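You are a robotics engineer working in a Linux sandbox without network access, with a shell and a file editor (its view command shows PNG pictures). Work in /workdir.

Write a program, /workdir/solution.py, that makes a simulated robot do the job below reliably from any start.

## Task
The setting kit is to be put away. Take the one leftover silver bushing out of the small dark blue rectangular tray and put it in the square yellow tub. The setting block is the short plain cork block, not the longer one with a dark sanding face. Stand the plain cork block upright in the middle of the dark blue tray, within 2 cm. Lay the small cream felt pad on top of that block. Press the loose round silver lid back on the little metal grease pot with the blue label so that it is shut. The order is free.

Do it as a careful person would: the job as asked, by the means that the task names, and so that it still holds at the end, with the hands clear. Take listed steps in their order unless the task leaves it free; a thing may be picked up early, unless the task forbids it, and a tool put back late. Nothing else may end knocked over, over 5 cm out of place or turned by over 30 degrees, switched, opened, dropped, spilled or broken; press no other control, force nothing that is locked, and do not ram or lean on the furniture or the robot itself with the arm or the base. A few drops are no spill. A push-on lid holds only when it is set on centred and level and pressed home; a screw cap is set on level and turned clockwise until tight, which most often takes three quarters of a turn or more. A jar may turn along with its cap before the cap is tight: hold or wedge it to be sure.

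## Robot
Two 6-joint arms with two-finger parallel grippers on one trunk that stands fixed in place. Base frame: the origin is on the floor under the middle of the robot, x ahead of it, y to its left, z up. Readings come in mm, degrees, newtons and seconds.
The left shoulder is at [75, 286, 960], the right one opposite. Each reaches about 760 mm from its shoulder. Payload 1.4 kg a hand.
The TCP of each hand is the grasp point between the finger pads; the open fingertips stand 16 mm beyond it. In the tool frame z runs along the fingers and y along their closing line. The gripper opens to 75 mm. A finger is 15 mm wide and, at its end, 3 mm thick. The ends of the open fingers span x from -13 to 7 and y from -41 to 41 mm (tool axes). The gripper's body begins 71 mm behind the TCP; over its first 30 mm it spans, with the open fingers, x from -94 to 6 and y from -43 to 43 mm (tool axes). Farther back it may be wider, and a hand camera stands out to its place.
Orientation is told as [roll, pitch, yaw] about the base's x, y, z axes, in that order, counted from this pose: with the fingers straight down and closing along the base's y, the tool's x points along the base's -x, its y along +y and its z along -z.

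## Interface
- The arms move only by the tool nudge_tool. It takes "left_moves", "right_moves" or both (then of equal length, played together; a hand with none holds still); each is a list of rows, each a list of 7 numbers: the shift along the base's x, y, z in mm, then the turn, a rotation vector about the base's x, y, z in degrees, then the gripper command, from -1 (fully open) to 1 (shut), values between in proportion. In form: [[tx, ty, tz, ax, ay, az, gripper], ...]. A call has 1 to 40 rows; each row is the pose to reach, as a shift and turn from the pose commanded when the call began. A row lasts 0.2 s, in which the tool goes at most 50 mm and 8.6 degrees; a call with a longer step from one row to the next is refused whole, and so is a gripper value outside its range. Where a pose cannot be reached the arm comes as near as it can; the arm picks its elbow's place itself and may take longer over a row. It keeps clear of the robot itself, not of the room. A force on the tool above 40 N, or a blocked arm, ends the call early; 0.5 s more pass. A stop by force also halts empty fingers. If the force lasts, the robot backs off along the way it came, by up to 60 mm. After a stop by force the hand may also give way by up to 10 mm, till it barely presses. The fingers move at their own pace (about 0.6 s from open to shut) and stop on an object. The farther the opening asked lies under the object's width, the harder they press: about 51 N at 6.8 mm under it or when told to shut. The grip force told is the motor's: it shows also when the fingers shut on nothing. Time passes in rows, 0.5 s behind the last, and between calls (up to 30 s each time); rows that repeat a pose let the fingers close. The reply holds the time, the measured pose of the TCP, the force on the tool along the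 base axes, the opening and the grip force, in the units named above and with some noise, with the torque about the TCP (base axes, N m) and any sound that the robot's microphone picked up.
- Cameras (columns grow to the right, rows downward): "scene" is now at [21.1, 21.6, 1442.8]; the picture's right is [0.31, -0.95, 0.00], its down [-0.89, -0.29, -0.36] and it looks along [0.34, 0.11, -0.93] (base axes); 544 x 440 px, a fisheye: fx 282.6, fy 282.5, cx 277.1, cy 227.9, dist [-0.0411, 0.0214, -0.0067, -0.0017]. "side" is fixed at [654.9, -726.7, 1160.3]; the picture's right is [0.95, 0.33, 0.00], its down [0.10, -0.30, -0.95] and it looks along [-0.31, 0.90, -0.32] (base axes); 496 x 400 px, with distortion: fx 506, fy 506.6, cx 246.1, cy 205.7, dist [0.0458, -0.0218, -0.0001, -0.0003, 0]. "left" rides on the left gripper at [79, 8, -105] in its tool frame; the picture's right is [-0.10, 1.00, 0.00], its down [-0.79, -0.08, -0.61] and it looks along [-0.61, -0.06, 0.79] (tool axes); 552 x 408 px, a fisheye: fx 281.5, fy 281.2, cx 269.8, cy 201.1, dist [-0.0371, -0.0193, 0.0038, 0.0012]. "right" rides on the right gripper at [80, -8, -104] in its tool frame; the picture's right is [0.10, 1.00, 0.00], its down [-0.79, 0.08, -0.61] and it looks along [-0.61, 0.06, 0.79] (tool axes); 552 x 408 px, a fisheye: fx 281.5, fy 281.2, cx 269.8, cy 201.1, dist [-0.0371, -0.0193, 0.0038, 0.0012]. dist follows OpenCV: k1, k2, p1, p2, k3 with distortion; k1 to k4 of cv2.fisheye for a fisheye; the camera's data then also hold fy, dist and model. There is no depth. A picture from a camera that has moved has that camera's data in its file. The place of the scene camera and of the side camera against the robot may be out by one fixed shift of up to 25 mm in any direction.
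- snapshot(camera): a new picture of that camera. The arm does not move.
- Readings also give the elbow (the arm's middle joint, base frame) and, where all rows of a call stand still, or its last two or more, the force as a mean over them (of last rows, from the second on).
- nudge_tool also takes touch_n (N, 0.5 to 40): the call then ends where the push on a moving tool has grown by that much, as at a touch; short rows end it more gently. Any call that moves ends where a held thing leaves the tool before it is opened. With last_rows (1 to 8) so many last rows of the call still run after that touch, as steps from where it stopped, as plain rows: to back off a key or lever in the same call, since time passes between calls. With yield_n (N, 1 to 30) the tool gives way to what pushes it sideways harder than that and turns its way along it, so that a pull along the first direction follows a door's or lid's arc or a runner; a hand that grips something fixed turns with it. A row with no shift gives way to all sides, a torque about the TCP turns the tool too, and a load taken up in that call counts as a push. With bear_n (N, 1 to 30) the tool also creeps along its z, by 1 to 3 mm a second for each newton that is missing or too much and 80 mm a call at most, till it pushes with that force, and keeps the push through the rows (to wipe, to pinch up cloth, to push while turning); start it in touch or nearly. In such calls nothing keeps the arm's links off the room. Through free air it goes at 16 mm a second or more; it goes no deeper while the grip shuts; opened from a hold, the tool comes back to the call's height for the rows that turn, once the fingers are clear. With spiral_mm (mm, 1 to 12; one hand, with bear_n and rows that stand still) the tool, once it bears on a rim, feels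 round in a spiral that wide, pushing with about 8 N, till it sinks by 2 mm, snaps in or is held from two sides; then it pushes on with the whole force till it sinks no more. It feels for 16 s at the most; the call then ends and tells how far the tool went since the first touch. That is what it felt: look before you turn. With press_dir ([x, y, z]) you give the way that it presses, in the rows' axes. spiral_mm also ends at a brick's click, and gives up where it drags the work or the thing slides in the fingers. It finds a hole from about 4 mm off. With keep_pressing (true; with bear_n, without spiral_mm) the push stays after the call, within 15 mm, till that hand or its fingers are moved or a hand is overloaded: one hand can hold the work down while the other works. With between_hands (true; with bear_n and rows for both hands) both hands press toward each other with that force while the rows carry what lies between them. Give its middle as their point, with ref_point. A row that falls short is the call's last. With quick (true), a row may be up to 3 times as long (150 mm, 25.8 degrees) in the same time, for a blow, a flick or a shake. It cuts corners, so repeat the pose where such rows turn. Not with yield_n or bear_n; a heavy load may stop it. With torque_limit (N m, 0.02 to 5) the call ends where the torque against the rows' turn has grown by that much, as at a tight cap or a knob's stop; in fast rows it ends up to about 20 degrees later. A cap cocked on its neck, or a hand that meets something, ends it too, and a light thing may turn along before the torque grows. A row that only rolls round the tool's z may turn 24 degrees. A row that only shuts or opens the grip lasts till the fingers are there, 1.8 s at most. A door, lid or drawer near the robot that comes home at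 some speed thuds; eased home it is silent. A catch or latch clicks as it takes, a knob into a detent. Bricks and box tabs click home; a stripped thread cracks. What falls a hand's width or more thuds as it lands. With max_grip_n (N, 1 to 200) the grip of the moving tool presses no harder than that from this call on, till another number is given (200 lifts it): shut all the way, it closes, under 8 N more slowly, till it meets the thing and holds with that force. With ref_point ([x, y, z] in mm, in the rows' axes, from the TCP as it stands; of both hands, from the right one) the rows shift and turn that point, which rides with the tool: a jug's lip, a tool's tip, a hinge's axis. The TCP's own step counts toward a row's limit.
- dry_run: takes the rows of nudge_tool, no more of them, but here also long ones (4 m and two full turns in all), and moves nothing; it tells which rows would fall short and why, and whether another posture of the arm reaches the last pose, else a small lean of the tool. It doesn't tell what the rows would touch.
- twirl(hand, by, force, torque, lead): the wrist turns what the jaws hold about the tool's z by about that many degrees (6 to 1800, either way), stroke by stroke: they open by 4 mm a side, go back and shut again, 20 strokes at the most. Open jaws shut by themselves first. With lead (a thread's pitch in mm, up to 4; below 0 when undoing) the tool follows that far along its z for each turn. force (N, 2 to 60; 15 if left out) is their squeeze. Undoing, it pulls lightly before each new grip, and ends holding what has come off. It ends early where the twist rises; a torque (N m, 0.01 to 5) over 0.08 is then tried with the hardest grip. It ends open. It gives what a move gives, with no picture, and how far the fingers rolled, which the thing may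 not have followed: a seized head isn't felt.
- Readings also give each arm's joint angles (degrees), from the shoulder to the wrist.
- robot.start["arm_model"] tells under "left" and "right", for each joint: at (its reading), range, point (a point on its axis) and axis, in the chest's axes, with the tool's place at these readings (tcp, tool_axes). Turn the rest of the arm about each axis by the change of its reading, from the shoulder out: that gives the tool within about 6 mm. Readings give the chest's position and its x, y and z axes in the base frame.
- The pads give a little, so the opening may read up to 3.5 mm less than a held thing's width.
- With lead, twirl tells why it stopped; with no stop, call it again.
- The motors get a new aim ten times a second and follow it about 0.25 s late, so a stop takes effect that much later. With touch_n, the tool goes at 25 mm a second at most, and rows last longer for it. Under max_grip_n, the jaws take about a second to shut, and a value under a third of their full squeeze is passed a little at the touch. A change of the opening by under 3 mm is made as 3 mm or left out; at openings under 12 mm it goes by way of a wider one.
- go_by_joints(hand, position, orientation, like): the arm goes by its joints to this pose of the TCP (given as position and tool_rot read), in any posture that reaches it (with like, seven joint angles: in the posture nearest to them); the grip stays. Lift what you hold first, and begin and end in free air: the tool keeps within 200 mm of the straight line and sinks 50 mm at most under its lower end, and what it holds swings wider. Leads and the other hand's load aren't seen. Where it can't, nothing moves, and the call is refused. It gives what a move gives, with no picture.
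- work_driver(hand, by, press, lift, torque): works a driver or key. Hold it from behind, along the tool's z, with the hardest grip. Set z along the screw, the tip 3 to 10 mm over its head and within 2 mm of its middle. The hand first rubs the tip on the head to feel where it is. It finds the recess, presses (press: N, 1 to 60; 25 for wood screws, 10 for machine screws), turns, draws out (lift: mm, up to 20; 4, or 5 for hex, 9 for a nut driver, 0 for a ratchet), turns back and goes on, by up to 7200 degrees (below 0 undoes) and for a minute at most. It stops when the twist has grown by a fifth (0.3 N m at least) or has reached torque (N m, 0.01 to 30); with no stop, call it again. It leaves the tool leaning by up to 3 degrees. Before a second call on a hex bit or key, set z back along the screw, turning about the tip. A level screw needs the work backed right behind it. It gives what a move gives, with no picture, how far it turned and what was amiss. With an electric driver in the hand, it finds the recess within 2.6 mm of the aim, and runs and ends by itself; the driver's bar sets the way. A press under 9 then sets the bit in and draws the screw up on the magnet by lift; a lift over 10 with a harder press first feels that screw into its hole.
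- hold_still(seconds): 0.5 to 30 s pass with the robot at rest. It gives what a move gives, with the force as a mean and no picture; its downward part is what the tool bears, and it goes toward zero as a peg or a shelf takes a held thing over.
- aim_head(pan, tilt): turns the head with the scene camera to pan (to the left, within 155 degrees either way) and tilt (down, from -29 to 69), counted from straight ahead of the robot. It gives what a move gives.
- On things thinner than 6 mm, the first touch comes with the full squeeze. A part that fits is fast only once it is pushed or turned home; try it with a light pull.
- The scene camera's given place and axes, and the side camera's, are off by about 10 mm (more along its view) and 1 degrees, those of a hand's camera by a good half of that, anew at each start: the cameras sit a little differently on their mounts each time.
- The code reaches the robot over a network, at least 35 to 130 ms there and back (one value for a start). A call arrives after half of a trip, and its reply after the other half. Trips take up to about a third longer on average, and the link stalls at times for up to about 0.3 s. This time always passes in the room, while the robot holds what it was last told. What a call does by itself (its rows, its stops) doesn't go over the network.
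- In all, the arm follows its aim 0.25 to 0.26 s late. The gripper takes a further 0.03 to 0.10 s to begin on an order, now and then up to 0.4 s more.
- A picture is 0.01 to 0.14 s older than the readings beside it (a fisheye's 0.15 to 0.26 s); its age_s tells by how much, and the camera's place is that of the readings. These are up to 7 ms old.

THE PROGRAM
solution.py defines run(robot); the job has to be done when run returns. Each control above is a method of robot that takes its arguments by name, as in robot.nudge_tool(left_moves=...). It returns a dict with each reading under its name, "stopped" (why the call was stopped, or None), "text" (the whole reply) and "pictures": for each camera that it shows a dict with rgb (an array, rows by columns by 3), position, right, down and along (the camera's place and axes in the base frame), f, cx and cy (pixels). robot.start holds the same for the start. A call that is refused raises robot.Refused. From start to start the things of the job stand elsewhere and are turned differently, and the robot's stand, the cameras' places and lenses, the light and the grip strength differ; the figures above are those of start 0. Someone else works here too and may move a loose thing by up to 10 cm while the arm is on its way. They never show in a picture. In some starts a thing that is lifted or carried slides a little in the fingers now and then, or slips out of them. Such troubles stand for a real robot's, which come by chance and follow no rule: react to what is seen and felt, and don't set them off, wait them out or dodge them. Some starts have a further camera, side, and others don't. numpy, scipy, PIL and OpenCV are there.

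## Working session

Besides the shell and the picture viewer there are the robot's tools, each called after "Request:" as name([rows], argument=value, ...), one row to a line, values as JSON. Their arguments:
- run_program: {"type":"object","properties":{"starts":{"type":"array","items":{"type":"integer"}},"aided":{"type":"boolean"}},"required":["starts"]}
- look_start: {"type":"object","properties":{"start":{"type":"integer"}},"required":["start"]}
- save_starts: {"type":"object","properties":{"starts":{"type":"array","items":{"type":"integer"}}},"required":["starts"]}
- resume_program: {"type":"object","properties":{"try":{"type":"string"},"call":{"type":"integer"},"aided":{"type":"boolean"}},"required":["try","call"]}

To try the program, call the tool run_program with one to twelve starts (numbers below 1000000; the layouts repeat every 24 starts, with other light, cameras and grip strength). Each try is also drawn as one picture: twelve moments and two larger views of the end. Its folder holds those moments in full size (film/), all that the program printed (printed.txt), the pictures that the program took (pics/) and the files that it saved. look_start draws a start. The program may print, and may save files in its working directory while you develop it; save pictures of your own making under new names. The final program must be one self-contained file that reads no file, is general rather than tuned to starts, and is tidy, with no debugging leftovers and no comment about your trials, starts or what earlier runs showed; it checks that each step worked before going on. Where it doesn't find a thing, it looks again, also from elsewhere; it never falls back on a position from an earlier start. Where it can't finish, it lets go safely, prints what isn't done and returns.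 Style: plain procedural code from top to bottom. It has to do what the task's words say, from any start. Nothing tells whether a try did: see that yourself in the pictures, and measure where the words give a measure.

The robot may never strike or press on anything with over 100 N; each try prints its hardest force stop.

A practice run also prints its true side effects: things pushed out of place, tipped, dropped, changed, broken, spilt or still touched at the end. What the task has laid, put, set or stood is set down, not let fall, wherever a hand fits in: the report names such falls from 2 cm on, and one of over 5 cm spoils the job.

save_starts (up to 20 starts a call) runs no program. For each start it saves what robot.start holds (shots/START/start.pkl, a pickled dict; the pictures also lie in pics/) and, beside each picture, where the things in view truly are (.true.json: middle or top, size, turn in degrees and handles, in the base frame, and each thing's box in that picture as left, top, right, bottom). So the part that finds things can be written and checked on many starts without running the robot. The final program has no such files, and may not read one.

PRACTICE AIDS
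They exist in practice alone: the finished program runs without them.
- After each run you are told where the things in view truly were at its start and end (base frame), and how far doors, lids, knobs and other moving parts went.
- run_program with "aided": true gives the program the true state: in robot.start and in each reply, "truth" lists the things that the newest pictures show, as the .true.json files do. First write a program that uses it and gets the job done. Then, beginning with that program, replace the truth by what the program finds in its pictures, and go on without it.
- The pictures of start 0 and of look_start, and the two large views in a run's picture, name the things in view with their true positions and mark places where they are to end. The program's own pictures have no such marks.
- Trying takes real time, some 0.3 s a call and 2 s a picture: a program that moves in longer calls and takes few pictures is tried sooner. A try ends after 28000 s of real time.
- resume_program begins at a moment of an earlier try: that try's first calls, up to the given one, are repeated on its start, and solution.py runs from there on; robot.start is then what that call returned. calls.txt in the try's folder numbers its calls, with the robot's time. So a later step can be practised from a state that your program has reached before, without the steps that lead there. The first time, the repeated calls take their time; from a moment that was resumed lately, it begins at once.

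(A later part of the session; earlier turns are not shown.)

View /tmp/c1.png

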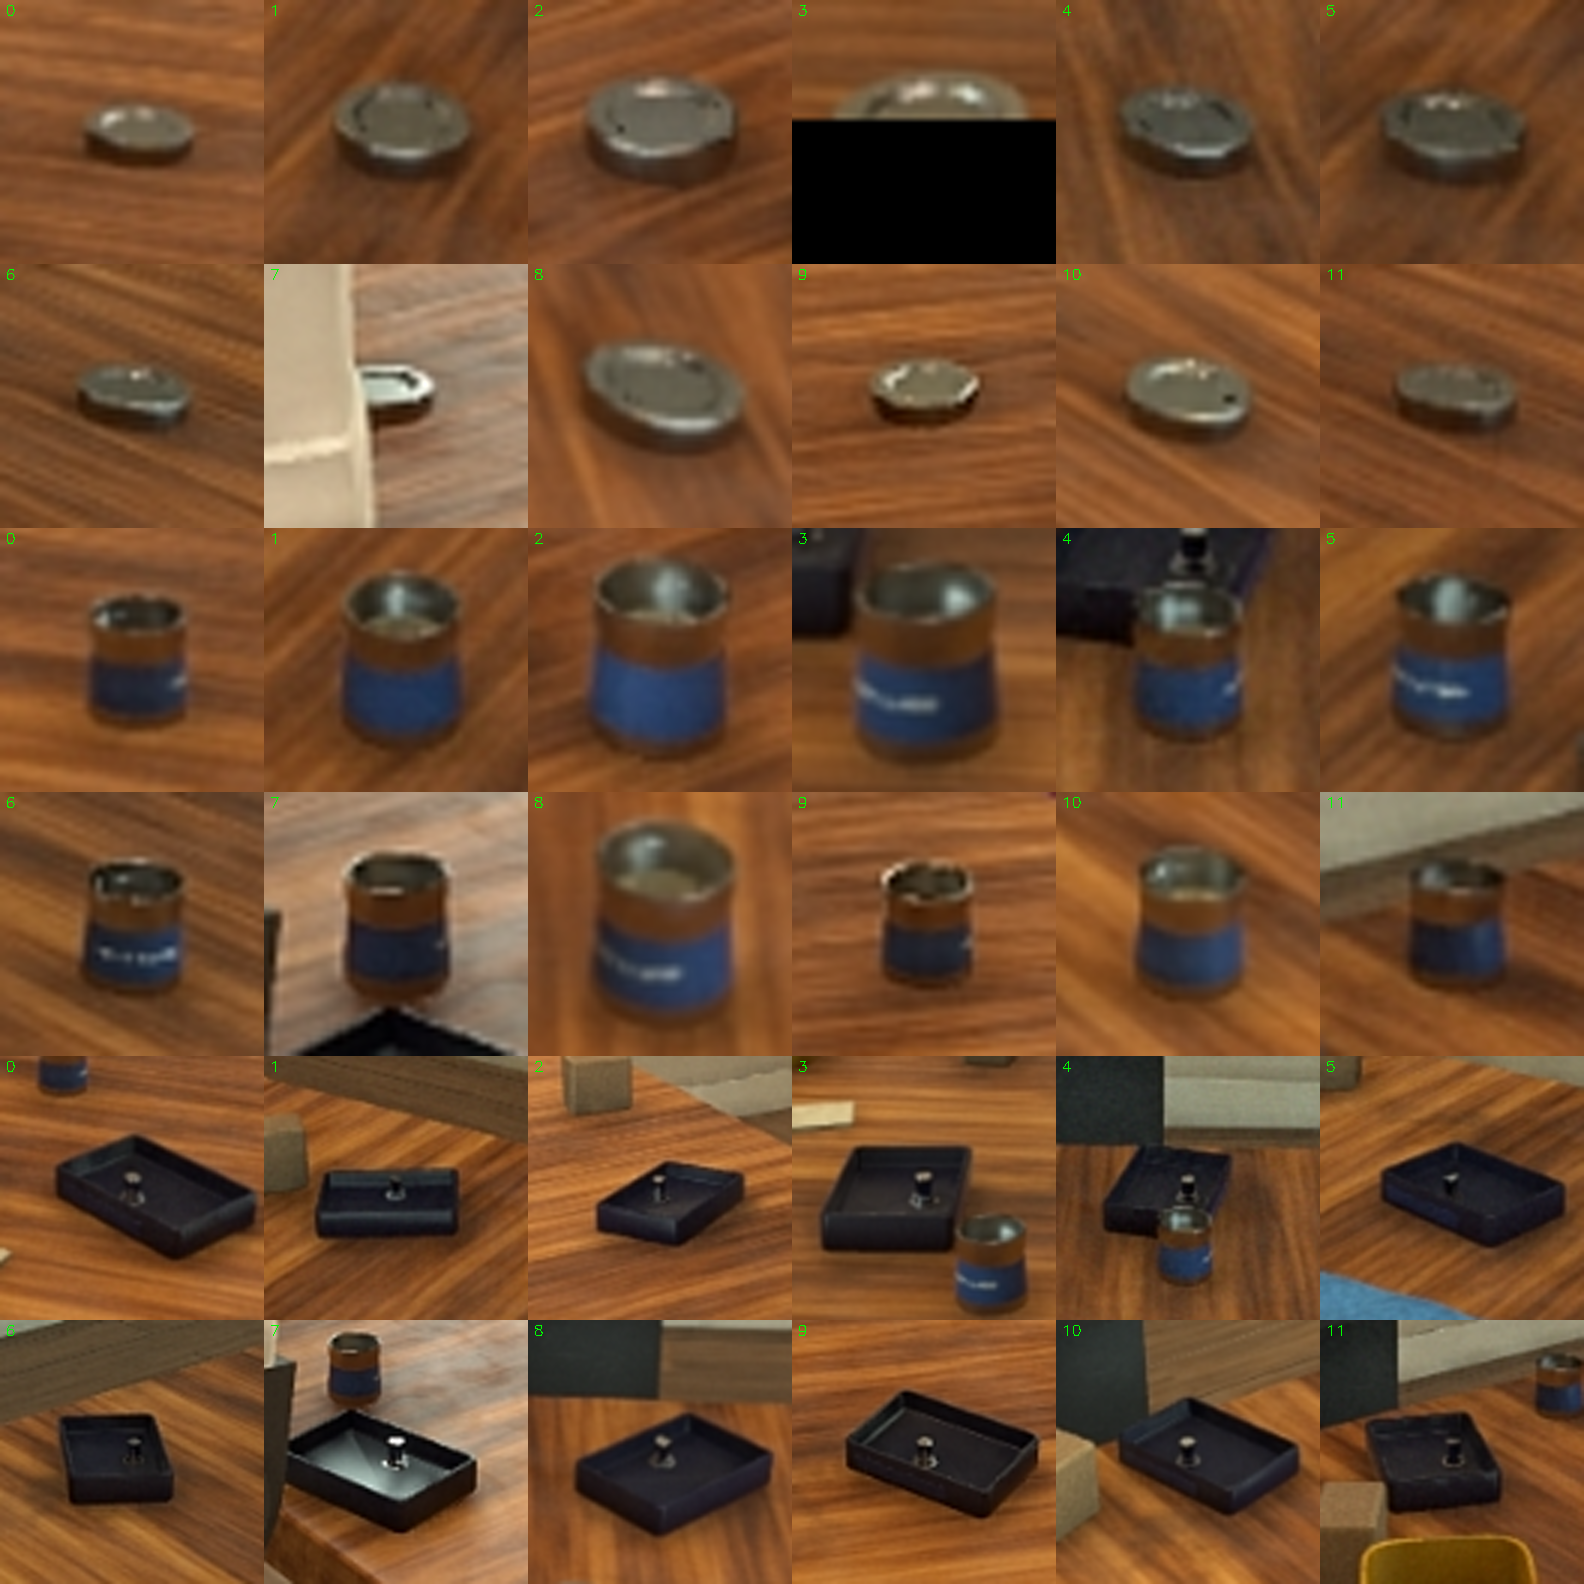

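```bash
cd /workdir; cat > geo.py <<'E'
import numpy as np, cv2
from scipy.spatial.transform import Rotation as Rot
def cam_of(p):
    return dict(R=np.array([p['right'],p['down'],p['along']],float).T,t=np.array(p['position'],float),f=p['f'],fy=p.get('fy',p['f']),cx=p['cx'],cy=p['cy'],k=np.array(p['dist'],float),model=p['model'])
def project(c,P):
    q=(np.asarray(P,float)-c['t'])@c['R']
    k=c['k']
    if c['model']=='fisheye':
        r=np.hypot(q[...,0],q[...,1])+1e-9
        th=np.arctan2(r,q[...,2]);t2=th*th
        d=th*(1+t2*(k[0]+t2*(k[1]+t2*(k[2]+t2*k[3]))))/r
        return np.stack([c['f']*d*q[...,0]+c['cx'],c['fy']*d*q[...,1]+c['cy']],-1)
    x=q[...,0]/q[...,2];y=q[...,1]/q[...,2];r2=x*x+y*y
    s=1+r2*(k[0]+r2*(k[1]+r2*k[4]))
    return np.stack([c['f']*(x*s+2*k[2]*x*y+k[3]*(r2+2*x*x))+c['cx'],c['fy']*(y*s+k[2]*(r2+2*y*y)+2*k[3]*x*y)+c['cy']],-1)
def rays(c,uv):
    uv=np.asarray(uv,float)
    x=(uv[...,0]-c['cx'])/c['f'];y=(uv[...,1]-c['cy'])/c['fy'];k=c['k']
    d=np.hypot(x,y)+1e-9;th=d.copy()
    for _ in range(8):
        t2=th*th
        th=d/(1+t2*(k[0]+t2*(k[1]+t2*(k[2]+t2*k[3]))))
    s=np.sin(th)/d
    return np.stack([x*s,y*s,np.cos(th)],-1)@c['R'].T
def shape_pts(t):
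    c=np.array(t['centre']);s=np.array(t['size']);z0,z1=t['foot_top_z']
    if t['name'] in('lid','grease pot','tuner bushing'):
        a=np.linspace(0,2*np.pi,24,endpoint=False);xy=np.stack([np.cos(a),np.sin(a)],1)*s[0]/2
    else:
        xy=np.array([[1,1],[1,-1],[-1,-1],[-1,1]])*s[:2]/2
        y=np.radians(t['yaw']);xy=xy@np.array([[np.cos(y),np.sin(y)],[-np.sin(y),np.cos(y)]])
    return np.vstack([np.c_[xy+c[:2],np.full(len(xy),z)] for z in (z0,z1)])
E
cat > chk1.py <<'E'
import pickle,json,numpy as np
from geo import *
from scipy.optimize import least_squares
np.set_printoptions(precision=1,suppress=True,linewidth=200)
for s in range(24):
    st=pickle.load(open(f'shots/{s}/start.pkl','rb'))
    out=f'{s:2d} '
    for cam in ['scene','left','right']:
        c=cam_of(st['pictures'][cam])
        T=[t for t in json.load(open(f'shots/{s}/pics/000_{cam}.true.json'))['things'] if 'box' in t]
        if len(T)<3: out+=f'{cam} few '.ljust(50); continue
        def res(x):
            d=dict(c);d['R']=Rot.from_rotvec(np.radians(x[:3])).as_matrix()@c['R'];d['t']=c['t']+x[3:]
            r=[]
            for t in T:
                p=project(d,shape_pts(t));r+=list(np.r_[p.min(0),p.max(0)]-t['box'])
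            return np.r_[r,x[3:]/10]
        o=least_squares(res,np.zeros(6),loss='soft_l1')
        out+=f'{cam} {o.x} {np.median(np.abs(o.fun)):.1f} '.ljust(50)
    print(out)
E
python3 chk1.py
```

```text
 0 scene [  1.3   0.1   0.1  14.    2.8 -19.1] 0.7   left [ 0.9 -0.6 -0.9 -2.4 -2.7 -4.8] 0.4          right [-1.3 -2.3  0.1 -4.8  7.   1.3] 0.7         
 1 scene [ 0.3  0.5  0.1 -4.   1.5  3.4] 0.5         left [ 1.   0.5  1.3 10.3 -5.3  0.7] 0.7          right [-1.6  3.3 -0.4 -2.1  1.2 11.3] 0.8         
 2 scene [-0.  -1.3  0.5 -8.2 -1.6  9.4] 0.5         left [-1.8  2.4  0.2  3.9  3.8 12.3] 1.0          right [-1.9  4.   0.5 11.3  1.6  3. ] 0.4         
 3 scene [-1.1 -0.8  0.4 -4.4  0.8  8.2] 0.7         left [-0.4  0.9  0.2 -2.4 -3.2  3.3] 0.4          right [-0.2 -2.8  1.5 -9.1  1.2  6.2] 0.8         
 4 scene [-0.   1.4 -0.6 -6.4  5.   6.6] 0.8         left [-1.7  2.2 -0.6 13.6 -0.8 -1.3] 0.9          right [  1.1  -4.   -0.5 -11.5   2.8  -0.6] 0.7   
 5 scene [  1.5  -0.6   0.1   5.7   2.9 -19.1] 0.3   left [ 1.  -0.2 -0.4  1.8  1.  -5.4] 0.5          right [ 0.3 -1.   2.2 -2.1 -1.5  3.8] 0.4         
 6 scene [ 0.8 -1.1  0.5 -5.5 10.6 10.5] 1.0         left [  2.2  -0.4  -1.8  -6.3 -14.1   1.8] 0.6    right [  0.8  -3.9  -0.4 -23.8  11.2   8.7] 1.0   
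 7 scene [  0.2  -0.1   0.2 -14.2  18.    7.5] 0.5   left [-1.4 -0.3  1.3 -6.2 -6.1  3.3] 0.7          right [-1.  -0.1 -3.  -2.2 14.2  3.5] 0.7         
 8 scene [  0.9   0.8   1.   16.3  -3.5 -10.4] 1.3   left [ -2.8  -3.1  -0.2   0.2 -10.4  -4.2] 0.7    right [-2.3 -2.  -0.9 -6.6  9.9  0.7] 0.8         
 9 scene [ 0.8 -0.4 -0.5 -0.7  3.3  4.5] 0.7         left [ 1.5 -3.2  0.8 -6.  -2.4  3.4] 0.8          right [ 1.7  1.3 -4.  -5.   2.4  6.2] 0.7         
10 scene [-0.2 -0.3  0.6  2.9 -4.4 -4. ] 0.4         left [-0.3 -1.  -2.7 -2.   2.2 -6.2] 0.6          right [ 0.1 -0.5 -3.8 -4.5  5.1  2.4] 0.6         
11 scene [ 1.3  1.1 -0.   5.8  6.3 -2.2] 0.3         left [ 0.5 -1.4 -2.5 -7.4  2.2  4.2] 0.9          right [ 0.1  2.8 -0.4 -5.3 -1.2  2. ] 1.0         
12 scene [-0.4  1.  -0.7  7.9 -2.3 -8.1] 0.4         left [ 0.2 -4.   1.5 -6.8 -3.8 -2.7] 0.7          right [-2.4  3.5 -3.6  4.8 -2.6  1.1] 1.0         
13 scene [-1.5 -1.  -0.5  5.   1.3 -3.7] 0.5         left [ -2.   -2.9  -1.1 -19.6   1.9   1.4] 0.4    right [-0.7 -0.4 -1.3 -5.4 10.  14.4] 0.5         
14 scene [ -0.9  -0.7   0.4   3.6   1.5 -10.8] 0.6   left [ 4.5  0.6  0.8  3.8 -1.5  4.4] 0.5          right [-1.9 -1.3  0.9 -4.7  0.5 -1.4] 0.8         
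15 scene [ 0.6  0.3  0.9 -5.4 10.6 -0.6] 0.5         left [-2.6  6.4 -0.3  7.  -3.2 14.6] 0.8          right [ 2.5 -2.5 -2.1  6.1 -5.4 -6.5] 0.6         
16 scene [-0.5 -0.6 -0.2  3.6  2.6 -2.9] 0.7         left [2.7 2.5 0.  3.  4.3 2.3] 0.6                right [-4.4 -0.6  2.3  3.8  0.4  0.2] 0.8         
17 scene [-0.9  1.6  0.2  3.  -0.3 -5.2] 0.5         left [-1.7 -1.9  1.7 -3.  -1.6 -2.8] 0.7          right [ -1.4  -1.9  -2.2 -11.    6.7   8.7] 0.7   
18 scene [  0.5   0.9  -0.1   5.8   6.2 -13.3] 0.8   left [ 0.8  2.1  0.4 -2.6  2.3 13.4] 0.9          right [-2.   2.1  0.5  3.9  6.5  0.3] 0.5         
19 scene [-0.5 -1.1 -0.  -0.2 -0.2 -0.6] 0.5         left [ 1.  -0.6  1.8 -0.2 -2.4  0.3] 0.3          right [-0.8  5.   0.3 11.4  1.1 20.4] 0.6         
20 scene [  1.2   0.2  -0.5   7.2  -3.8 -26.7] 0.5   left [-1.6 -1.2 -0.8 -8.3  7.1  7.8] 0.7          right [ 1.1 -1.1 -0.6 -7.4  1.   4.7] 0.7         
21 scene [  0.1   0.1   0.2  12.   18.5 -10.8] 0.7   left [ 1.  -0.6  2.6  8.6 -6.1  1.8] 0.8          right [ 0.4  1.6 -3.4  6.1  1.3 11.5] 1.1         
22 scene [ 0.1  1.6  0.3  7.6 18.9 -7.7] 0.5         left [-0.9 -0.3  0.2  2.9 -1.4  1.9] 0.7          right [-0.7  0.9 -1.1  2.9  1.7  7.5] 0.5         
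23 scene [-0.5 -1.4 -0.9 14.5  5.4 -9.6] 0.6         left [ -0.4  -1.1  -1.8 -12.   -6.5   4.4] 1.1    right [-0.2 -0.4 -4.4 -9.2  1.4  6.1] 1.1         
```

```bash
cd /workdir; cat > solution.py <<'E'
import numpy as np, pickle
from scipy.spatial.transform import Rotation as Rot

def run(robot):
    log=[]
    st=robot.start
    cmd={h:[np.array(st[h+'_position'],float),Rot.from_euler('xyz',st[h+'_tool_rot'],degrees=True),-1.0] for h in('left','right')}
    truth={}
    def note(r,tag):
        for t in r.get('truth',[]) or []:
            truth[t['name']]=t
        log.append((tag,r))
        return r
    note(st,'start')
    print(type(st['truth']), st['truth'])
    def move(targets,**kw):
        n=1
        for h,(p,R,g) in targets.items():
            n=max(n,int(np.ceil(np.linalg.norm(np.array(p)-cmd[h][0])/40)),int(np.ceil(np.degrees((R*cmd[h][1].inv()).magnitude())/8)))
        args={}
        for h,(p,R,g) in targets.items():
            d=np.array(p)-cmd[h][0];w=np.degrees((R*cmd[h][1].inv()).as_rotvec())
            args[h+'_moves']=[[*map(float,d*i/n),*map(float,w*i/n),g] for i in range(1,n+1)]
            cmd[h]=[np.array(p,float),R,g]
        r=robot.nudge_tool(**args,**kw)
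        print('move',{h:(np.round(cmd[h][0],1),r[h+'_position'],r[h+'_tool_rot'],r[h+'_ft_force']) for h in targets},r['stopped'],list(r['pictures']))
        return note(r,'move')
    Z=lambda a:Rot.from_euler('z',a,degrees=True)
    r=move({'left':([280,400,1020],Z(0),-1),'right':([280,-400,1020],Z(0),-1)})
    print(r['text'])
    r=note(robot.aim_head(pan=0,tilt=55),'head');print(r['text'],list(r['pictures']))
    r=note(robot.snapshot(camera='scene'),'scene');print(r['text'],list(r['pictures']))
    for h,names in(('right',['plain cork block','felt pad','tuner bushing','parts tub']),('left',['lid','grease pot'])):
        for n in names:
            c=truth[n]['centre']
            for z in (930,870,830 if n!='parts tub' else 880):
                move({h:([c[0],c[1],z],Z(0),-1)})
                note(robot.snapshot(camera=h),f'{h} {n} {z}')
            move({h:([c[0],c[1],930],Z(0),-1)})
        move({h:([280,400 if h=='left' else -400,1020],Z(0),-1)})
        for g in (-0.5,0,0.5,1):
            move({h:([280,400 if h=='left' else -400,1020],Z(0),g)})
            note(robot.snapshot(camera=h),f'{h} grip {g}')
    pickle.dump(log,open('log.pkl','wb'))
E
```

```text
(no output)
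```

Request:
run_program(starts=[0], aided=true)

```text
start 0: the program ran to its end; ended at 44 s after 63 calls; force stops 0; side effects: none; picture: runs/003_start0/film.png
truly, at the start (base frame, mm): tuner bushing middle [498.0, -19.0, 775.0], turned 31.0 degrees; parts tub middle [641.0, -211.0, 795.0], turned 121.0 degrees; plain cork block middle [469.0, -215.0, 782.0], turned -32.0 degrees; bit tray middle [508.0, -11.0, 769.0], turned -31.0 degrees; felt pad middle [420.0, -91.0, 762.0], turned -6.0 degrees; grease pot middle [420.0, 121.0, 776.0], turned 113.0 degrees; lid middle [470.0, 230.0, 765.0], turned -90.0 degrees
truly, at the end (base frame, mm): tuner bushing middle [498.0, -19.0, 775.0], turned 31.0 degrees; parts tub middle [641.0, -211.0, 795.0], turned 121.0 degrees; plain cork block middle [469.0, -215.0, 782.0], turned -32.0 degrees; bit tray middle [508.0, -11.0, 769.0], turned -31.0 degrees; felt pad middle [420.0, -91.0, 762.0], turned -6.0 degrees; grease pot middle [420.0, 121.0, 776.0], turned 113.0 degrees; lid middle [470.0, 230.0, 765.0], turned -90.0 degrees; guitar pick middle [633.0, 434.0, 761.0], turned -40.0 degrees; guitar pick middle [631.0, 308.0, 761.0], turned 60.0 degrees
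: (array([ 641., -211.,  930.]), [457.3, -105.2, 933.6], [0.6, -1.0, -0.4], [-7.6, -3.3, -1.9])} None []
move {'right': (array([ 641., -211.,  870.]), [454.8, -105.7, 860.7], [-0.1, 0.5, -0.3], [8.8, 4.2, 0.6])} None []
move {'right': (array([ 641., -211.,  880.]), [453.0, -107.1, 867.9], [-0.3, 0.9, -0.3], [-1.6, 0.3, -2.2])} None []
move {'right': (array([ 641., -211.,  930.]), [457.2, -103.9, 934.3], [0.7, -1.4, -0.2], [-4.0, -1.9, -0.8])} None []
move {'right': (array([ 280., -400., 1020.]), [155.9, -263.4, 1004.8], [0.2, -0.7, -0.2], [2.9, 0.9, 3.2])} None []
move {'right': (array([ 280., -400., 1020.]), [155.6, -263.7, 1005.1], [0.3, -0.9, -0.2], [0.4, 2.1, 2.1])} None []
move {'right': (array([ 280., -400., 1020.]), [155.7, -263.9, 1005.2], [0.3, -1.0, -0.3], [0.5, 1.8, 1.2])} None []
move {'right': (array([ 280., -400., 1020.]), [155.3, -264.0, 1005.3], [0.3, -0.9, -0.3], [-0.5, 0.4, 1.5])} None []
move {'right': (array([ 280., -400., 1020.]), [155.3, -264.0, 1005.3], [0.3, -0.9, -0.3], [-0.3, 1.0, 0.6])} None []
move {'left': (array([470., 230., 930.]), [469.2, 232.7, 933.8], [-0.2, -0.5, -0.1], [-11.0, 1.7, -3.5])} None []
move {'left': (array([470., 230., 870.]), [469.9, 231.2, 875.5], [-0.3, -0.8, -0.1], [4.7, 0.0, 1.7])} None []
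move {'left': (array([470., 230., 830.]), [470.2, 230.9, 834.1], [-0.3, -0.7, -0.1], [2.8, -0.9, 1.3])} None []
move {'left': (array([470., 230., 930.]), [468.8, 230.2, 922.3], [0.0, 0.8, 0.0], [3.6, -0.8, -1.1])} None []
move {'left': (array([420., 121., 930.]), [418.1, 121.1, 923.7], [-0.1, 0.6, -0.1], [8.6, -3.4, 1.2])} None []
move {'left': (array([420., 121., 870.]), [422.2, 119.0, 877.2], [-0.8, -1.0, -0.1], [0.7, 0.3, 3.4])} None []
move {'left': (array([420., 121., 830.]), [421.5, 120.6, 834.0], [-0.6, -0.4, 0.0], [0.7, -0.6, 1.6])} None []
move {'left': (array([420., 121., 930.]), [417.8, 121.1, 923.2], [0.0, 1.0, -0.2], [-2.2, 1.7, -3.1])} None []
move {'left': (array([ 280.,  400., 1020.]), [279.8, 398.1, 1016.2], [-0.1, 1.0, 0.2], [-0.2, -0.8, -2.6])} None []
move {'left': (array([ 280.,  400., 1020.]), [279.9, 398.3, 1017.5], [0.1, 0.8, 0.1], [0.2, 0.0, -1.8])} None []
move {'left': (array([ 280.,  400., 1020.]), [279.9, 398.3, 1017.9], [0.1, 0.7, 0.1], [0.3, -0.5, -1.3])} None []
move {'left': (array([ 280.,  400., 1020.]), [279.8, 398.0, 1018.0], [0.1, 0.7, 0.0], [-1.4, 0.0, -1.7])} None []
move {'left': (array([ 280.,  400., 1020.]), [279.7, 397.9, 1018.0], [0.1, 0.7, 0.0], [-1.1, -0.1, -2.7])} None []
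```

```bash
cd /workdir; ls runs/003_start0 runs/003_start0/*/ | head -80; cut -c1-400 runs/003_start0/printed.txt | head -90; head -20 runs/003_start0/calls.txt | cut -c1-300
```

```text
runs/003_start0:
calls.txt
film
film.png
log.pkl
pics
printed.txt
solution.py

runs/003_start0/film/:
00_0s.png
01_4s.png
02_9s.png
03_9s.png
04_14s.png
05_19s.png
06_25s.png
07_30s.png
08_36s.png
09_36s.png
10_41s.png
11_44s.png

runs/003_start0/pics/:
000_left.json
000_left.png
000_right.json
000_right.png
000_scene.json
000_scene.png
000_side.json
000_side.png
003_scene.json
003_scene.png
005_right.json
005_right.png
007_right.json
007_right.png
009_right.json
009_right.png
013_right.json
013_right.png
015_right.json
015_right.png
017_right.json
017_right.png
021_right.json
021_right.png
023_right.json
023_right.png
025_right.json
025_right.png
028_right.json
028_right.png
031_right.json
031_right.png
033_right.json
033_right.png
038_right.json
038_right.png
040_right.json
040_right.png
042_right.json
042_right.png
044_right.json
044_right.png
047_left.json
047_left.png
049_left.json
049_left.png
051_left.json
051_left.png
054_left.json
054_left.png
057_left.json
057_left.png
059_left.json
059_left.png
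064_left.json
064_left.png
<class 'list'> [{'name': 'tuner bushing', 'centre': [498.0, -19.0, 775.0], 'size': [13.0, 13.0, 14.0], 'yaw': 31.0, 'tilt': 0, 'foot_top_z': [768.0, 782.0]}, {'name': 'parts tub', 'centre': [641.0, -211.0, 795.0], 'size': [66.0, 66.0, 70.0], 'yaw': 121.0, 'tilt': 0, 'foot_top_z': [760.0, 830.0]}, {'name': 'plain cork block', 'centre': [469.0, -215.0, 782.0], 'size': [32.0, 50.0, 45.0], 'yaw': -32.
move {'left': (array([ 280.,  400., 1020.]), [277.4, 401.1, 1017.1], [0.3, 0.4, 0.2], [-1.1, -1.1, -1.5]), 'right': (array([ 280., -400., 1020.]), [276.5, -398.6, 1017.0], [-0.3, 0.4, -0.2], [-3.7, 2.3, -3.3])} None []
time: 2.4
left_position: [277.4, 401.1, 1017.1]
left_tool_rot: [0.3, 0.4, 0.2]
left_ft_force: [-1.1, -1.1, -1.5]
left_moment: [0.03, 0.02, 0.08]
left_gripper_width: 75.1
left_grip_force: 0.1
left_joint angles: [-20.9, 2.5, 0.0, 93.7, 84.1, 90.4, -20.8]
left_elbow: [89.1, 311.0, 1223.9]
right_position: [276.5, -398.6, 1017.0]
right_tool_rot: [-0.3, 0.4, -0.2]
right_ft_force: [-3.7, 2.3, -3.3]
right_moment: [-0.04, 0.01, -0.08]
right_gripper_width: 75.1
right_grip_force: 0.1
right_joint angles: [-20.5, 2.1, 0.0, 94.1, 84.1, 90.4, -20.3]
right_elbow: [88.0, -310.0, 1223.9]
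left joints allow a turn about the tool's z of: [100.0, -150.0]
right joints allow a turn about the tool's z of: [150.0, -100.0]
chest position: [-0.0, 0.1, 960.0]
chest axes: [[1.0, 0.0, 0.0], [0.0, 1.0, 0.0], [0.0, 0.0, 1.0]]
head pan, tilt: [17.8, 68.8]
time: 3.6
left_position: [277.5, 401.2, 1017.2]
left_tool_rot: [0.3, 0.4, 0.1]
left_ft_force: [-2.8, -1.2, -1.9]
left_moment: [0.06, 0.06, 0.04]
left_gripper_width: 75.1
left_grip_force: 0.1
left_joint angles: [-21.0, 2.5, 0.0, 93.7, 84.1, 90.4, -20.8]
left_elbow: [90.0, 310.9, 1224.1]
right_position: [276.5, -398.7, 1017.0]
right_tool_rot: [-0.3, 0.4, -0.3]
right_ft_force: [-2.8, 0.8, -1.7]
right_moment: [-0.04, 0.02, -0.03]
right_gripper_width: 75.1
right_grip_force: 0.1
right_joint angles: [-20.5, 2.1, 0.0, 94.1, 84.1, 90.5, -20.3]
right_elbow: [88.0, -310.0, 1223.9]
chest position: [-0.0, 0.1, 960.0]
chest axes: [[1.0, 0.0, 0.0], [0.0, 1.0, 0.0], [0.0, 0.0, 1.0]]
head pan, tilt: [0.0, 55.0] []
taken ['scene']
move {'right': (array([ 469., -215.,  930.]), [467.7, -216.2, 933.2], [0.0, -0.6, 0.0], [-10.5, -2.0, -3.1])} None []
move {'right': (array([ 469., -215.,  870.]), [470.2, -215.0, 875.9], [0.1, -0.9, 0.0], [1.4, -0.4, 1.6])} None []
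move {'right': (array([ 469., -215.,  830.]), [469.1, -214.9, 835.8], [0.1, -0.6, 0.0], [0.5, -0.5, 1.0])} None []
move {'right': (array([ 469., -215.,  930.]), [467.3, -215.6, 925.1], [-0.3, 1.1, -0.1], [-3.8, -0.9, -2.6])} None []
move {'right': (array([420., -91., 930.]), [417.9, -94.2, 925.6], [-0.1, 0.5, 0.1], [-8.1, -5.4, -2.6])} None []
move {'right': (array([420., -91., 870.]), [420.9, -91.3, 874.8], [0.6, -0.8, 0.0], [0.8, 1.1, 2.1])} None []
move {'right': (array([420., -91., 830.]), [418.9, -91.2, 833.2], [0.4, -0.4, 0.0], [1.9, 0.3, 1.5])} None []
move {'right': (array([420., -91., 930.]), [417.6, -92.9, 922.2], [-0.4, 1.1, -0.1], [-2.9, -1.3, -3.7])} None []
move {'right': (array([498., -19., 930.]), [439.4, -73.9, 934.1], [0.7, -0.9, 0.0], [-8.7, -4.9, -2.4])} None []
move {'right': (array([498., -19., 870.]), [436.5, -74.7, 863.4], [-0.1, 0.5, 0.0], [11.3, 5.7, -0.3])} None []
move {'right': (array([498., -19., 830.]), [437.9, -72.6, 833.0], [0.6, -0.7, -0.1], [1.5, -0.4, 1.8])} None []
move {'right': (array([498., -19., 930.]), [434.8, -74.8, 924.5], [0.1, 0.2, -0.1], [-3.1, -1.5, -2.1])} None []
move {'right': (array([ 641., -211.,  930.]), [457.3, -105.2, 933.6], [0.6, -1.0, -0.4], [-7.6, -3.3, -1.9])} None []
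move {'right': (array([ 641., -211.,  870.]), [454.8, -105.7, 860.7], [-0.1, 0.5, -0.3], [8.8, 4.2, 0.6])} None []
move {'right': (array([ 641., -211.,  880.]), [453.0, -107.1, 867.9], [-0.3, 0.9, -0.3], [-1.6, 0.3, -2.2])} None []
move {'right': (array([ 641., -211.,  930.]), [457.2, -103.9, 934.3], [0.7, -1.4, -0.2], [-4.0, -1.9, -0.8])} None []
move {'right': (array([ 280., -400., 1020.]), [155.9, -263.4, 1004.8], [0.2, -0.7, -0.2], [2.9, 0.9, 3.2])} None []
move {'right': (array([ 280., -400., 1020.]), [155.6, -263.7, 1005.1], [0.3, -0.9, -0.2], [0.4, 2.1, 2.1])} None []
move {'right': (array([ 280., -400., 1020.]), [155.7, -263.9, 1005.2], [0.3, -1.0, -0.3], [0.5, 1.8, 1.2])} None []
move {'right': (array([ 280., -400., 1020.]), [155.3, -264.0, 1005.3], [0.3, -0.9, -0.3], [-0.5, 0.4, 1.5])} None []
move {'right': (array([ 280., -400., 1020.]), [155.3, -264.0, 1005.3], [0.3, -0.9, -0.3], [-0.3, 1.0, 0.6])} None []
move {'left': (array([470., 230., 930.]), [469.2, 232.7, 933.8], [-0.2, -0.5, -0.1], [-11.0, 1.7, -3.5])} None []
move {'left': (array([470., 230., 870.]), [469.9, 231.2, 875.5], [-0.3, -0.8, -0.1], [4.7, 0.0, 1.7])} None []
move {'left': (array([470., 230., 830.]), [470.2, 230.9, 834.1], [-0.3, -0.7, -0.1], [2.8, -0.9, 1.3])} None []
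move {'left': (array([470., 230., 930.]), [468.8, 230.2, 922.3], [0.0, 0.8, 0.0], [3.6, -0.8, -1.1])} None []
move {'left': (array([420., 121., 930.]), [418.1, 121.1, 923.7], [-0.1, 0.6, -0.1], [8.6, -3.4, 1.2])} None []
move {'left': (array([420., 121., 870.]), [422.2, 119.0, 877.2], [-0.8, -1.0, -0.1], [0.7, 0.3, 3.4])} None []
move {'left': (array([420., 121., 830.]), [421.5, 120.6, 834.0], [-0.6, -0.4, 0.0], [0.7, -0.6, 1.6])} None []
move {'left': (array([420., 121., 930.]), [417.8, 121.1, 923.2], [0.0, 1.0, -0.2], [-2.2, 1.7, -3.1])} None []
move {'left': (array([ 280.,  400., 1020.]), [279.8, 398.1, 1016.2], [-0.1, 1.0, 0.2], [-0.2, -0.8, -2.6])} None []
move {'left': (array([ 280.,  400., 1020.]), [279.9, 398.3, 1017.5], [0.1, 0.8, 0.1], [0.2, 0.0, -1.8])} None []
move {'left': (array([ 280.,  400., 1020.]), [279.9, 398.3, 1017.9], [0.1, 0.7, 0.1], [0.3, -0.5, -1.3])} None []
move {'left': (array([ 280.,  400., 1020.]), [279.8, 398.0, 1018.0], [0.1, 0.7, 0.0], [-1.4, 0.0, -1.7])} None []
move {'left': (array([ 280.,  400., 1020.]), [279.7, 397.9, 1018.0], [0.1, 0.7, 0.0], [-1.1, -0.1, -2.7])} None []
1 2.4 s nudge_tool
2 3.6 s aim_head
3 3.7 s snapshot
4 5.7 s nudge_tool
5 5.8 s snapshot
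6 6.8 s nudge_tool
7 6.8 s snapshot
8 7.6 s nudge_tool
9 7.7 s snapshot
10 8.9 s nudge_tool
11 10.3 s nudge_tool
12 10.4 s snapshot
13 11.4 s nudge_tool
14 11.4 s snapshot
15 12.2 s nudge_tool
16 12.3 s snapshot
17 13.5 s nudge_tool
18 14.3 s nudge_tool
19 14.3 s snapshot
20 15.3 s nudge_tool
```

View /workdir/runs/003_start0/film.png

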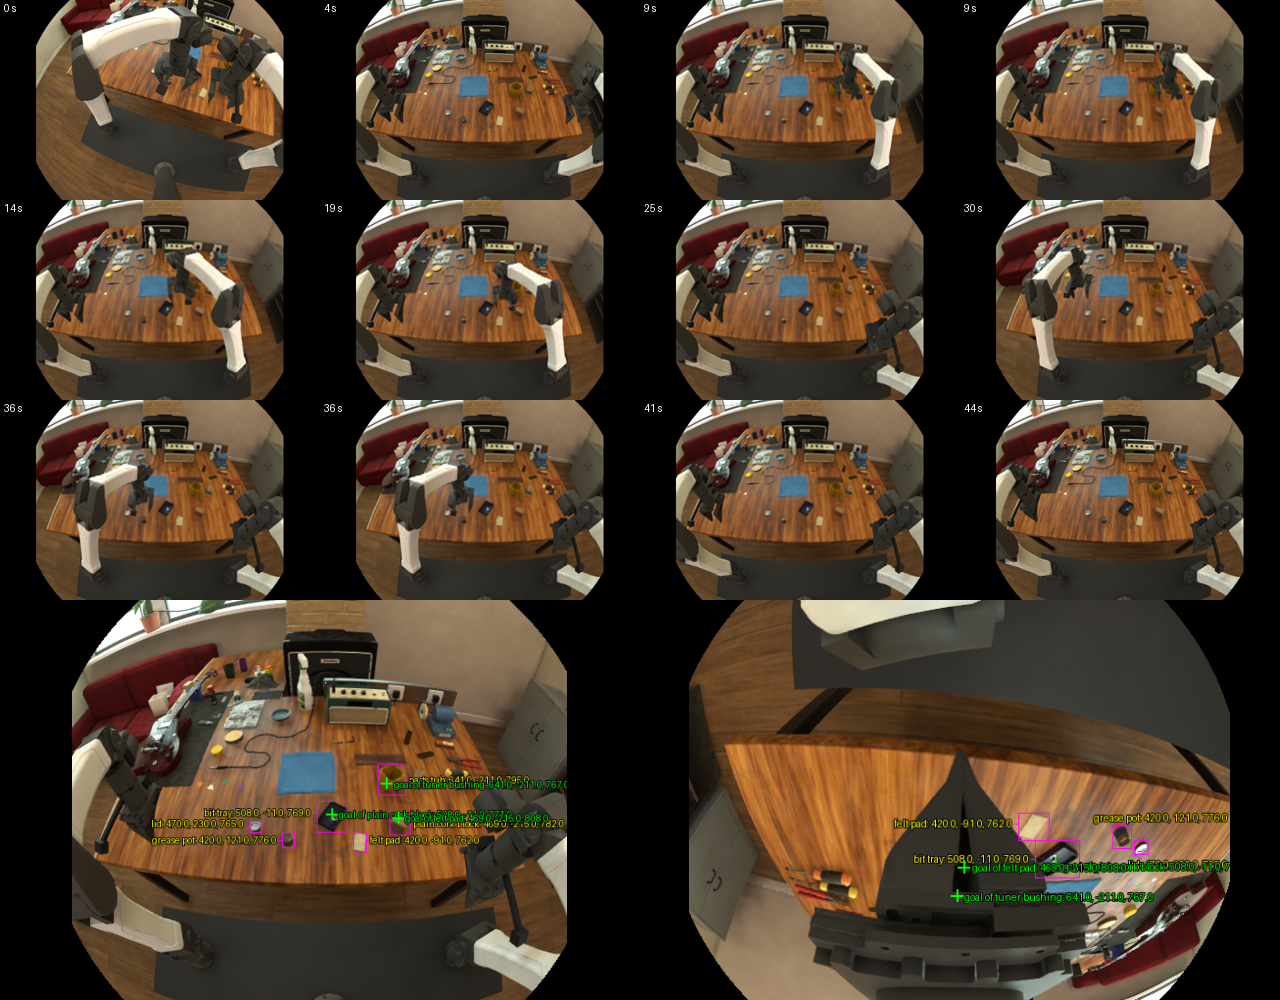

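```bash
cd /workdir; python3 -c "
import pickle
L=pickle.load(open('runs/003_start0/log.pkl','rb'))
for i,(t,r) in enumerate(L):
    if i in (18,20,25,27): print(i,t,r['text'],list(r.keys()),'\n')
print(L[5][1].keys(), L[5][1]['truth'], {k:v for k,v in L[5][1]['pictures']['right'].items() if k!='rgb'})
"; python3 -c "
import cv2,numpy as np
n=['007_right','009_right','017_right','025_right','049_left','051_left','057_left','059_left','042_right']
ims=[cv2.imread(f'runs/003_start0/pics/{k}.png') for k in n]
cv2.imwrite('/tmp/m.png',np.vstack([np.hstack(ims[i:i+3]) for i in (0,3,6)]))
"
```

```text
18 move time: 14.3
left_position: [277.9, 401.3, 1017.4]
left_tool_rot: [0.3, 0.3, 0.1]
left_ft_force: [-1.4, -1.4, -2.0]
left_moment: [0.05, 0.06, 0.02]
left_gripper_width: 75.1
left_grip_force: 0.1
left_joint angles: [-21.0, 2.5, 0.0, 93.6, 84.1, 90.3, -20.8]
left_elbow: [90.0, 310.9, 1224.1]
right_position: [439.4, -73.9, 934.1]
right_tool_rot: [0.7, -0.9, 0.0]
right_ft_force: [-8.7, -4.9, -2.4]
right_moment: [0.03, -0.03, 0.02]
right_gripper_width: 75.1
right_grip_force: 0.1
right_joint angles: [28.0, 52.3, 0.0, 39.2, 87.4, 89.8, 28.1]
right_elbow: [262.1, -192.1, 1121.0]
right hand out of reach, approached as far as the arm can: row 1 (row 1: joint 4 at its end (1 is at the shoulder); short by 10.0 mm and 0.0 degrees)
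right joints allow a turn about the tool's z of: [90.0, -10.0]
chest position: [-0.0, 0.1, 960.0]
chest axes: [[1.0, 0.0, 0.0], [0.0, 1.0, 0.0], [0.0, 0.0, 1.0]]
head pan, tilt: [0.0, 55.0] ['stopped', 'text', 'time', 'left_position', 'left_tool_rot', 'left_ft_force', 'left_moment', 'left_gripper_width', 'left_grip_force', 'left_joint angles', 'left_elbow', 'right_position', 'right_tool_rot', 'right_ft_force', 'right_moment', 'right_gripper_width', 'right_grip_force', 'right_joint angles', 'right_elbow', 'right hand out of reach, approached as far as the arm can', "right joints allow a turn about the tool's z of", 'chest position', 'chest axes', 'head pan, tilt', 'truth', 'pictures'] 

20 move time: 15.3
left_position: [278.1, 401.6, 1017.3]
left_tool_rot: [0.3, 0.3, 0.1]
left_ft_force: [-1.9, -1.7, -0.8]
left_moment: [0.06, 0.02, 0.04]
left_gripper_width: 75.1
left_grip_force: 0.0
left_joint angles: [-21.0, 2.5, 0.0, 93.6, 84.1, 90.3, -20.8]
left_elbow: [90.0, 310.9, 1224.1]
right_position: [436.5, -74.7, 863.4]
right_tool_rot: [-0.1, 0.5, 0.0]
right_ft_force: [11.3, 5.7, -0.3]
right_moment: [-0.01, 0.06, 0.06]
right_gripper_width: 75.1
right_grip_force: 0.1
right_joint angles: [28.1, 51.9, 0.0, 56.3, 72.3, 89.8, 28.1]
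right_elbow: [261.0, -193.0, 1123.0]
right joints allow a turn about the tool's z of: [90.0, -150.0]
chest position: [-0.0, 0.1, 960.0]
chest axes: [[1.0, 0.0, 0.0], [0.0, 1.0, 0.0], [0.0, 0.0, 1.0]]
head pan, tilt: [0.0, 55.0] ['stopped', 'text', 'time', 'left_position', 'left_tool_rot', 'left_ft_force', 'left_moment', 'left_gripper_width', 'left_grip_force', 'left_joint angles', 'left_elbow', 'right_position', 'right_tool_rot', 'right_ft_force', 'right_moment', 'right_gripper_width', 'right_grip_force', 'right_joint angles', 'right_elbow', "right joints allow a turn about the tool's z of", 'chest position', 'chest axes', 'head pan, tilt', 'truth', 'pictures'] 

25 move time: 18.4
left_position: [278.1, 401.7, 1017.4]
left_tool_rot: [0.3, 0.3, 0.2]
left_ft_force: [-2.1, -0.9, -1.0]
left_moment: [0.06, 0.06, 0.03]
left_gripper_width: 75.1
left_grip_force: 0.1
left_joint angles: [-21.0, 2.6, 0.0, 93.5, 84.1, 90.3, -20.8]
left_elbow: [90.0, 310.9, 1224.1]
right_position: [457.3, -105.2, 933.6]
right_tool_rot: [0.6, -1.0, -0.4]
right_ft_force: [-7.6, -3.3, -1.9]
right_moment: [0.04, -0.01, -0.01]
right_gripper_width: 75.1
right_grip_force: 0.1
right_joint angles: [23.8, 53.2, 0.0, 37.6, 88.0, 89.9, 24.1]
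right_elbow: [272.0, -207.0, 1118.1]
right hand out of reach, approached as far as the arm can: row 2 (row 2: joint 4 at its end (1 is at the shoulder); short by 43.0 mm and 0.0 degrees)
right joints allow a turn about the tool's z of: [90.0, -10.0]
chest position: [-0.0, 0.1, 960.0]
chest axes: [[1.0, 0.0, 0.0], [0.0, 1.0, 0.0], [0.0, 0.0, 1.0]]
head pan, tilt: [0.0, 55.0] ['stopped', 'text', 'time', 'left_position', 'left_tool_rot', 'left_ft_force', 'left_moment', 'left_gripper_width', 'left_grip_force', 'left_joint angles', 'left_elbow', 'right_position', 'right_tool_rot', 'right_ft_force', 'right_moment', 'right_gripper_width', 'right_grip_force', 'right_joint angles', 'right_elbow', 'right hand out of reach, approached as far as the arm can', "right joints allow a turn about the tool's z of", 'chest position', 'chest axes', 'head pan, tilt', 'truth', 'pictures'] 

27 move time: 19.5
left_position: [278.2, 401.7, 1017.4]
left_tool_rot: [0.3, 0.3, 0.1]
left_ft_force: [-1.6, -0.6, -1.3]
left_moment: [0.03, 0.0, 0.04]
left_gripper_width: 75.1
left_grip_force: 0.1
left_joint angles: [-21.0, 2.6, 0.0, 93.5, 84.1, 90.3, -20.8]
left_elbow: [90.0, 310.9, 1224.1]
right_position: [454.8, -105.7, 860.7]
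right_tool_rot: [-0.1, 0.5, -0.3]
right_ft_force: [8.8, 4.2, 0.6]
right_moment: [0.01, -0.01, 0.0]
right_gripper_width: 75.1
right_grip_force: 0.0
right_joint angles: [23.8, 52.9, 0.0, 55.1, 72.5, 89.9, 24.1]
right_elbow: [271.0, -207.1, 1118.9]
right joints allow a turn about the tool's z of: [90.0, -140.0]
chest position: [-0.0, 0.1, 960.0]
chest axes: [[1.0, 0.0, 0.0], [0.0, 1.0, 0.0], [0.0, 0.0, 1.0]]
head pan, tilt: [0.0, 55.0] ['stopped', 'text', 'time', 'left_position', 'left_tool_rot', 'left_ft_force', 'left_moment', 'left_gripper_width', 'left_grip_force', 'left_joint angles', 'left_elbow', 'right_position', 'right_tool_rot', 'right_ft_force', 'right_moment', 'right_gripper_width', 'right_grip_force', 'right_joint angles', 'right_elbow', "right joints allow a turn about the tool's z of", 'chest position', 'chest axes', 'head pan, tilt', 'truth', 'pictures'] 

dict_keys(['stopped', 'text', 'taken', 'truth', 'pictures']) [{'name': 'tuner bushing', 'centre': [498.0, -19.0, 775.0], 'size': [13.0, 13.0, 14.0], 'yaw': 31.0, 'tilt': 0, 'foot_top_z': [768.0, 782.0]}, {'name': 'parts tub', 'centre': [641.0, -211.0, 795.0], 'size': [66.0, 66.0, 70.0], 'yaw': 121.0, 'tilt': 0, 'foot_top_z': [760.0, 830.0]}, {'name': 'plain cork block', 'centre': [469.0, -215.0, 782.0], 'size': [32.0, 50.0, 45.0], 'yaw': -32.0, 'tilt': 0, 'foot_top_z': [760.0, 805.0]}, {'name': 'bit tray', 'centre': [508.0, -11.0, 769.0], 'size': [90.0, 62.0, 19.0], 'yaw': -31.0, 'tilt': 0, 'foot_top_z': [760.0, 779.0]}, {'name': 'felt pad', 'centre': [420.0, -91.0, 762.0], 'size': [63.0, 39.0, 4.0], 'yaw': -6.0, 'tilt': 0, 'foot_top_z': [760.0, 764.0]}, {'name': 'grease pot', 'centre': [420.0, 121.0, 776.0], 'size': [31.0, 31.0, 33.0], 'yaw': 113.0, 'tilt': 0, 'foot_top_z': [760.0, 793.0]}, {'name': 'sanding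 block', 'centre': [670.0, -330.0, 773.0], 'size': [71.0, 41.0, 26.0], 'yaw': -20.0, 'tilt': 0, 'foot_top_z': [760.0, 786.0]}, {'name': 'rosewood blank', 'centre': [770.0, -200.0, 763.0], 'size': [200.0, 54.0, 7.0], 'yaw': -87.0, 'tilt': 0, 'foot_top_z': [760.0, 767.0]}, {'name': 'lid', 'centre': [470.0, 230.0, 765.0], 'size': [38.0, 38.0, 10.0], 'yaw': -90.0, 'tilt': 0, 'foot_top_z': [760.0, 769.0]}, {'name': 'cross screwdriver', 'centre': [650.0, -560.0, 775.0], 'size': [204.0, 34.0, 31.0], 'yaw': -82.0, 'tilt': 0, 'foot_top_z': [760.0, 791.0], 'handles': [[642.0, -504.0, 775.0]]}, {'name': 'buffing cloth', 'centre': [703.0, 78.0, 763.0], 'corners': [[803.0, -15.0, 763.0], [795.0, 182.0, 763.0], [596.0, 175.0, 763.0], [604.0, -22.0, 763.0]], 'top_z': 765.0, 'own_corners': [[596.0, 175.0, 763.0], [604.0, -22.0, 763.0], [803.0, -15.0, 763.0], [795.0, 182.0, 763.0]], 'lies_open': 1.0}, {'name': 'brass control plate', 'centre': [810.0, -400.0, 761.0], 'size': [84.0, 28.0, 3.0], 'yaw': -70.0, 'tilt': 0, 'foot_top_z': [760.0, 763.0]}, {'name': 'flat screwdriver', 'centre': [705.0, -560.0, 775.0], 'size': [214.0, 34.0, 31.0], 'yaw': -86.0, 'tilt': 0, 'foot_top_z': [760.0, 791.0], 'handles': [[701.0, -500.0, 775.0]]}, {'name': 'guitar pick', 'centre': [633.0, 434.0, 761.0], 'size': [23.0, 27.0, 2.0], 'yaw': -40.0, 'tilt': 0, 'foot_top_z': [760.0, 761.0]}, {'name': 'guitar pick', 'centre': [631.0, 308.0, 761.0], 'size': [23.0, 27.0, 2.0], 'yaw': 60.0, 'tilt': 0, 'foot_top_z': [760.0, 761.0]}] {'position': array([ 385.7, -223.9, 1036.3]), 'right': array([-0.0975,  0.9953, -0.002 ]), 'down': array([0.7804, 0.0777, 0.6204]), 'along': array([ 0.6176,  0.0589, -0.7843]), 'f': 281.5, 'cx': 269.8, 'cy': 201.1, 'fy': 281.2, 'dist': array([-0.0371, -0.0193,  0.0038,  0.0012]), 'model':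 'fisheye', 'age_s': 0.158}
```

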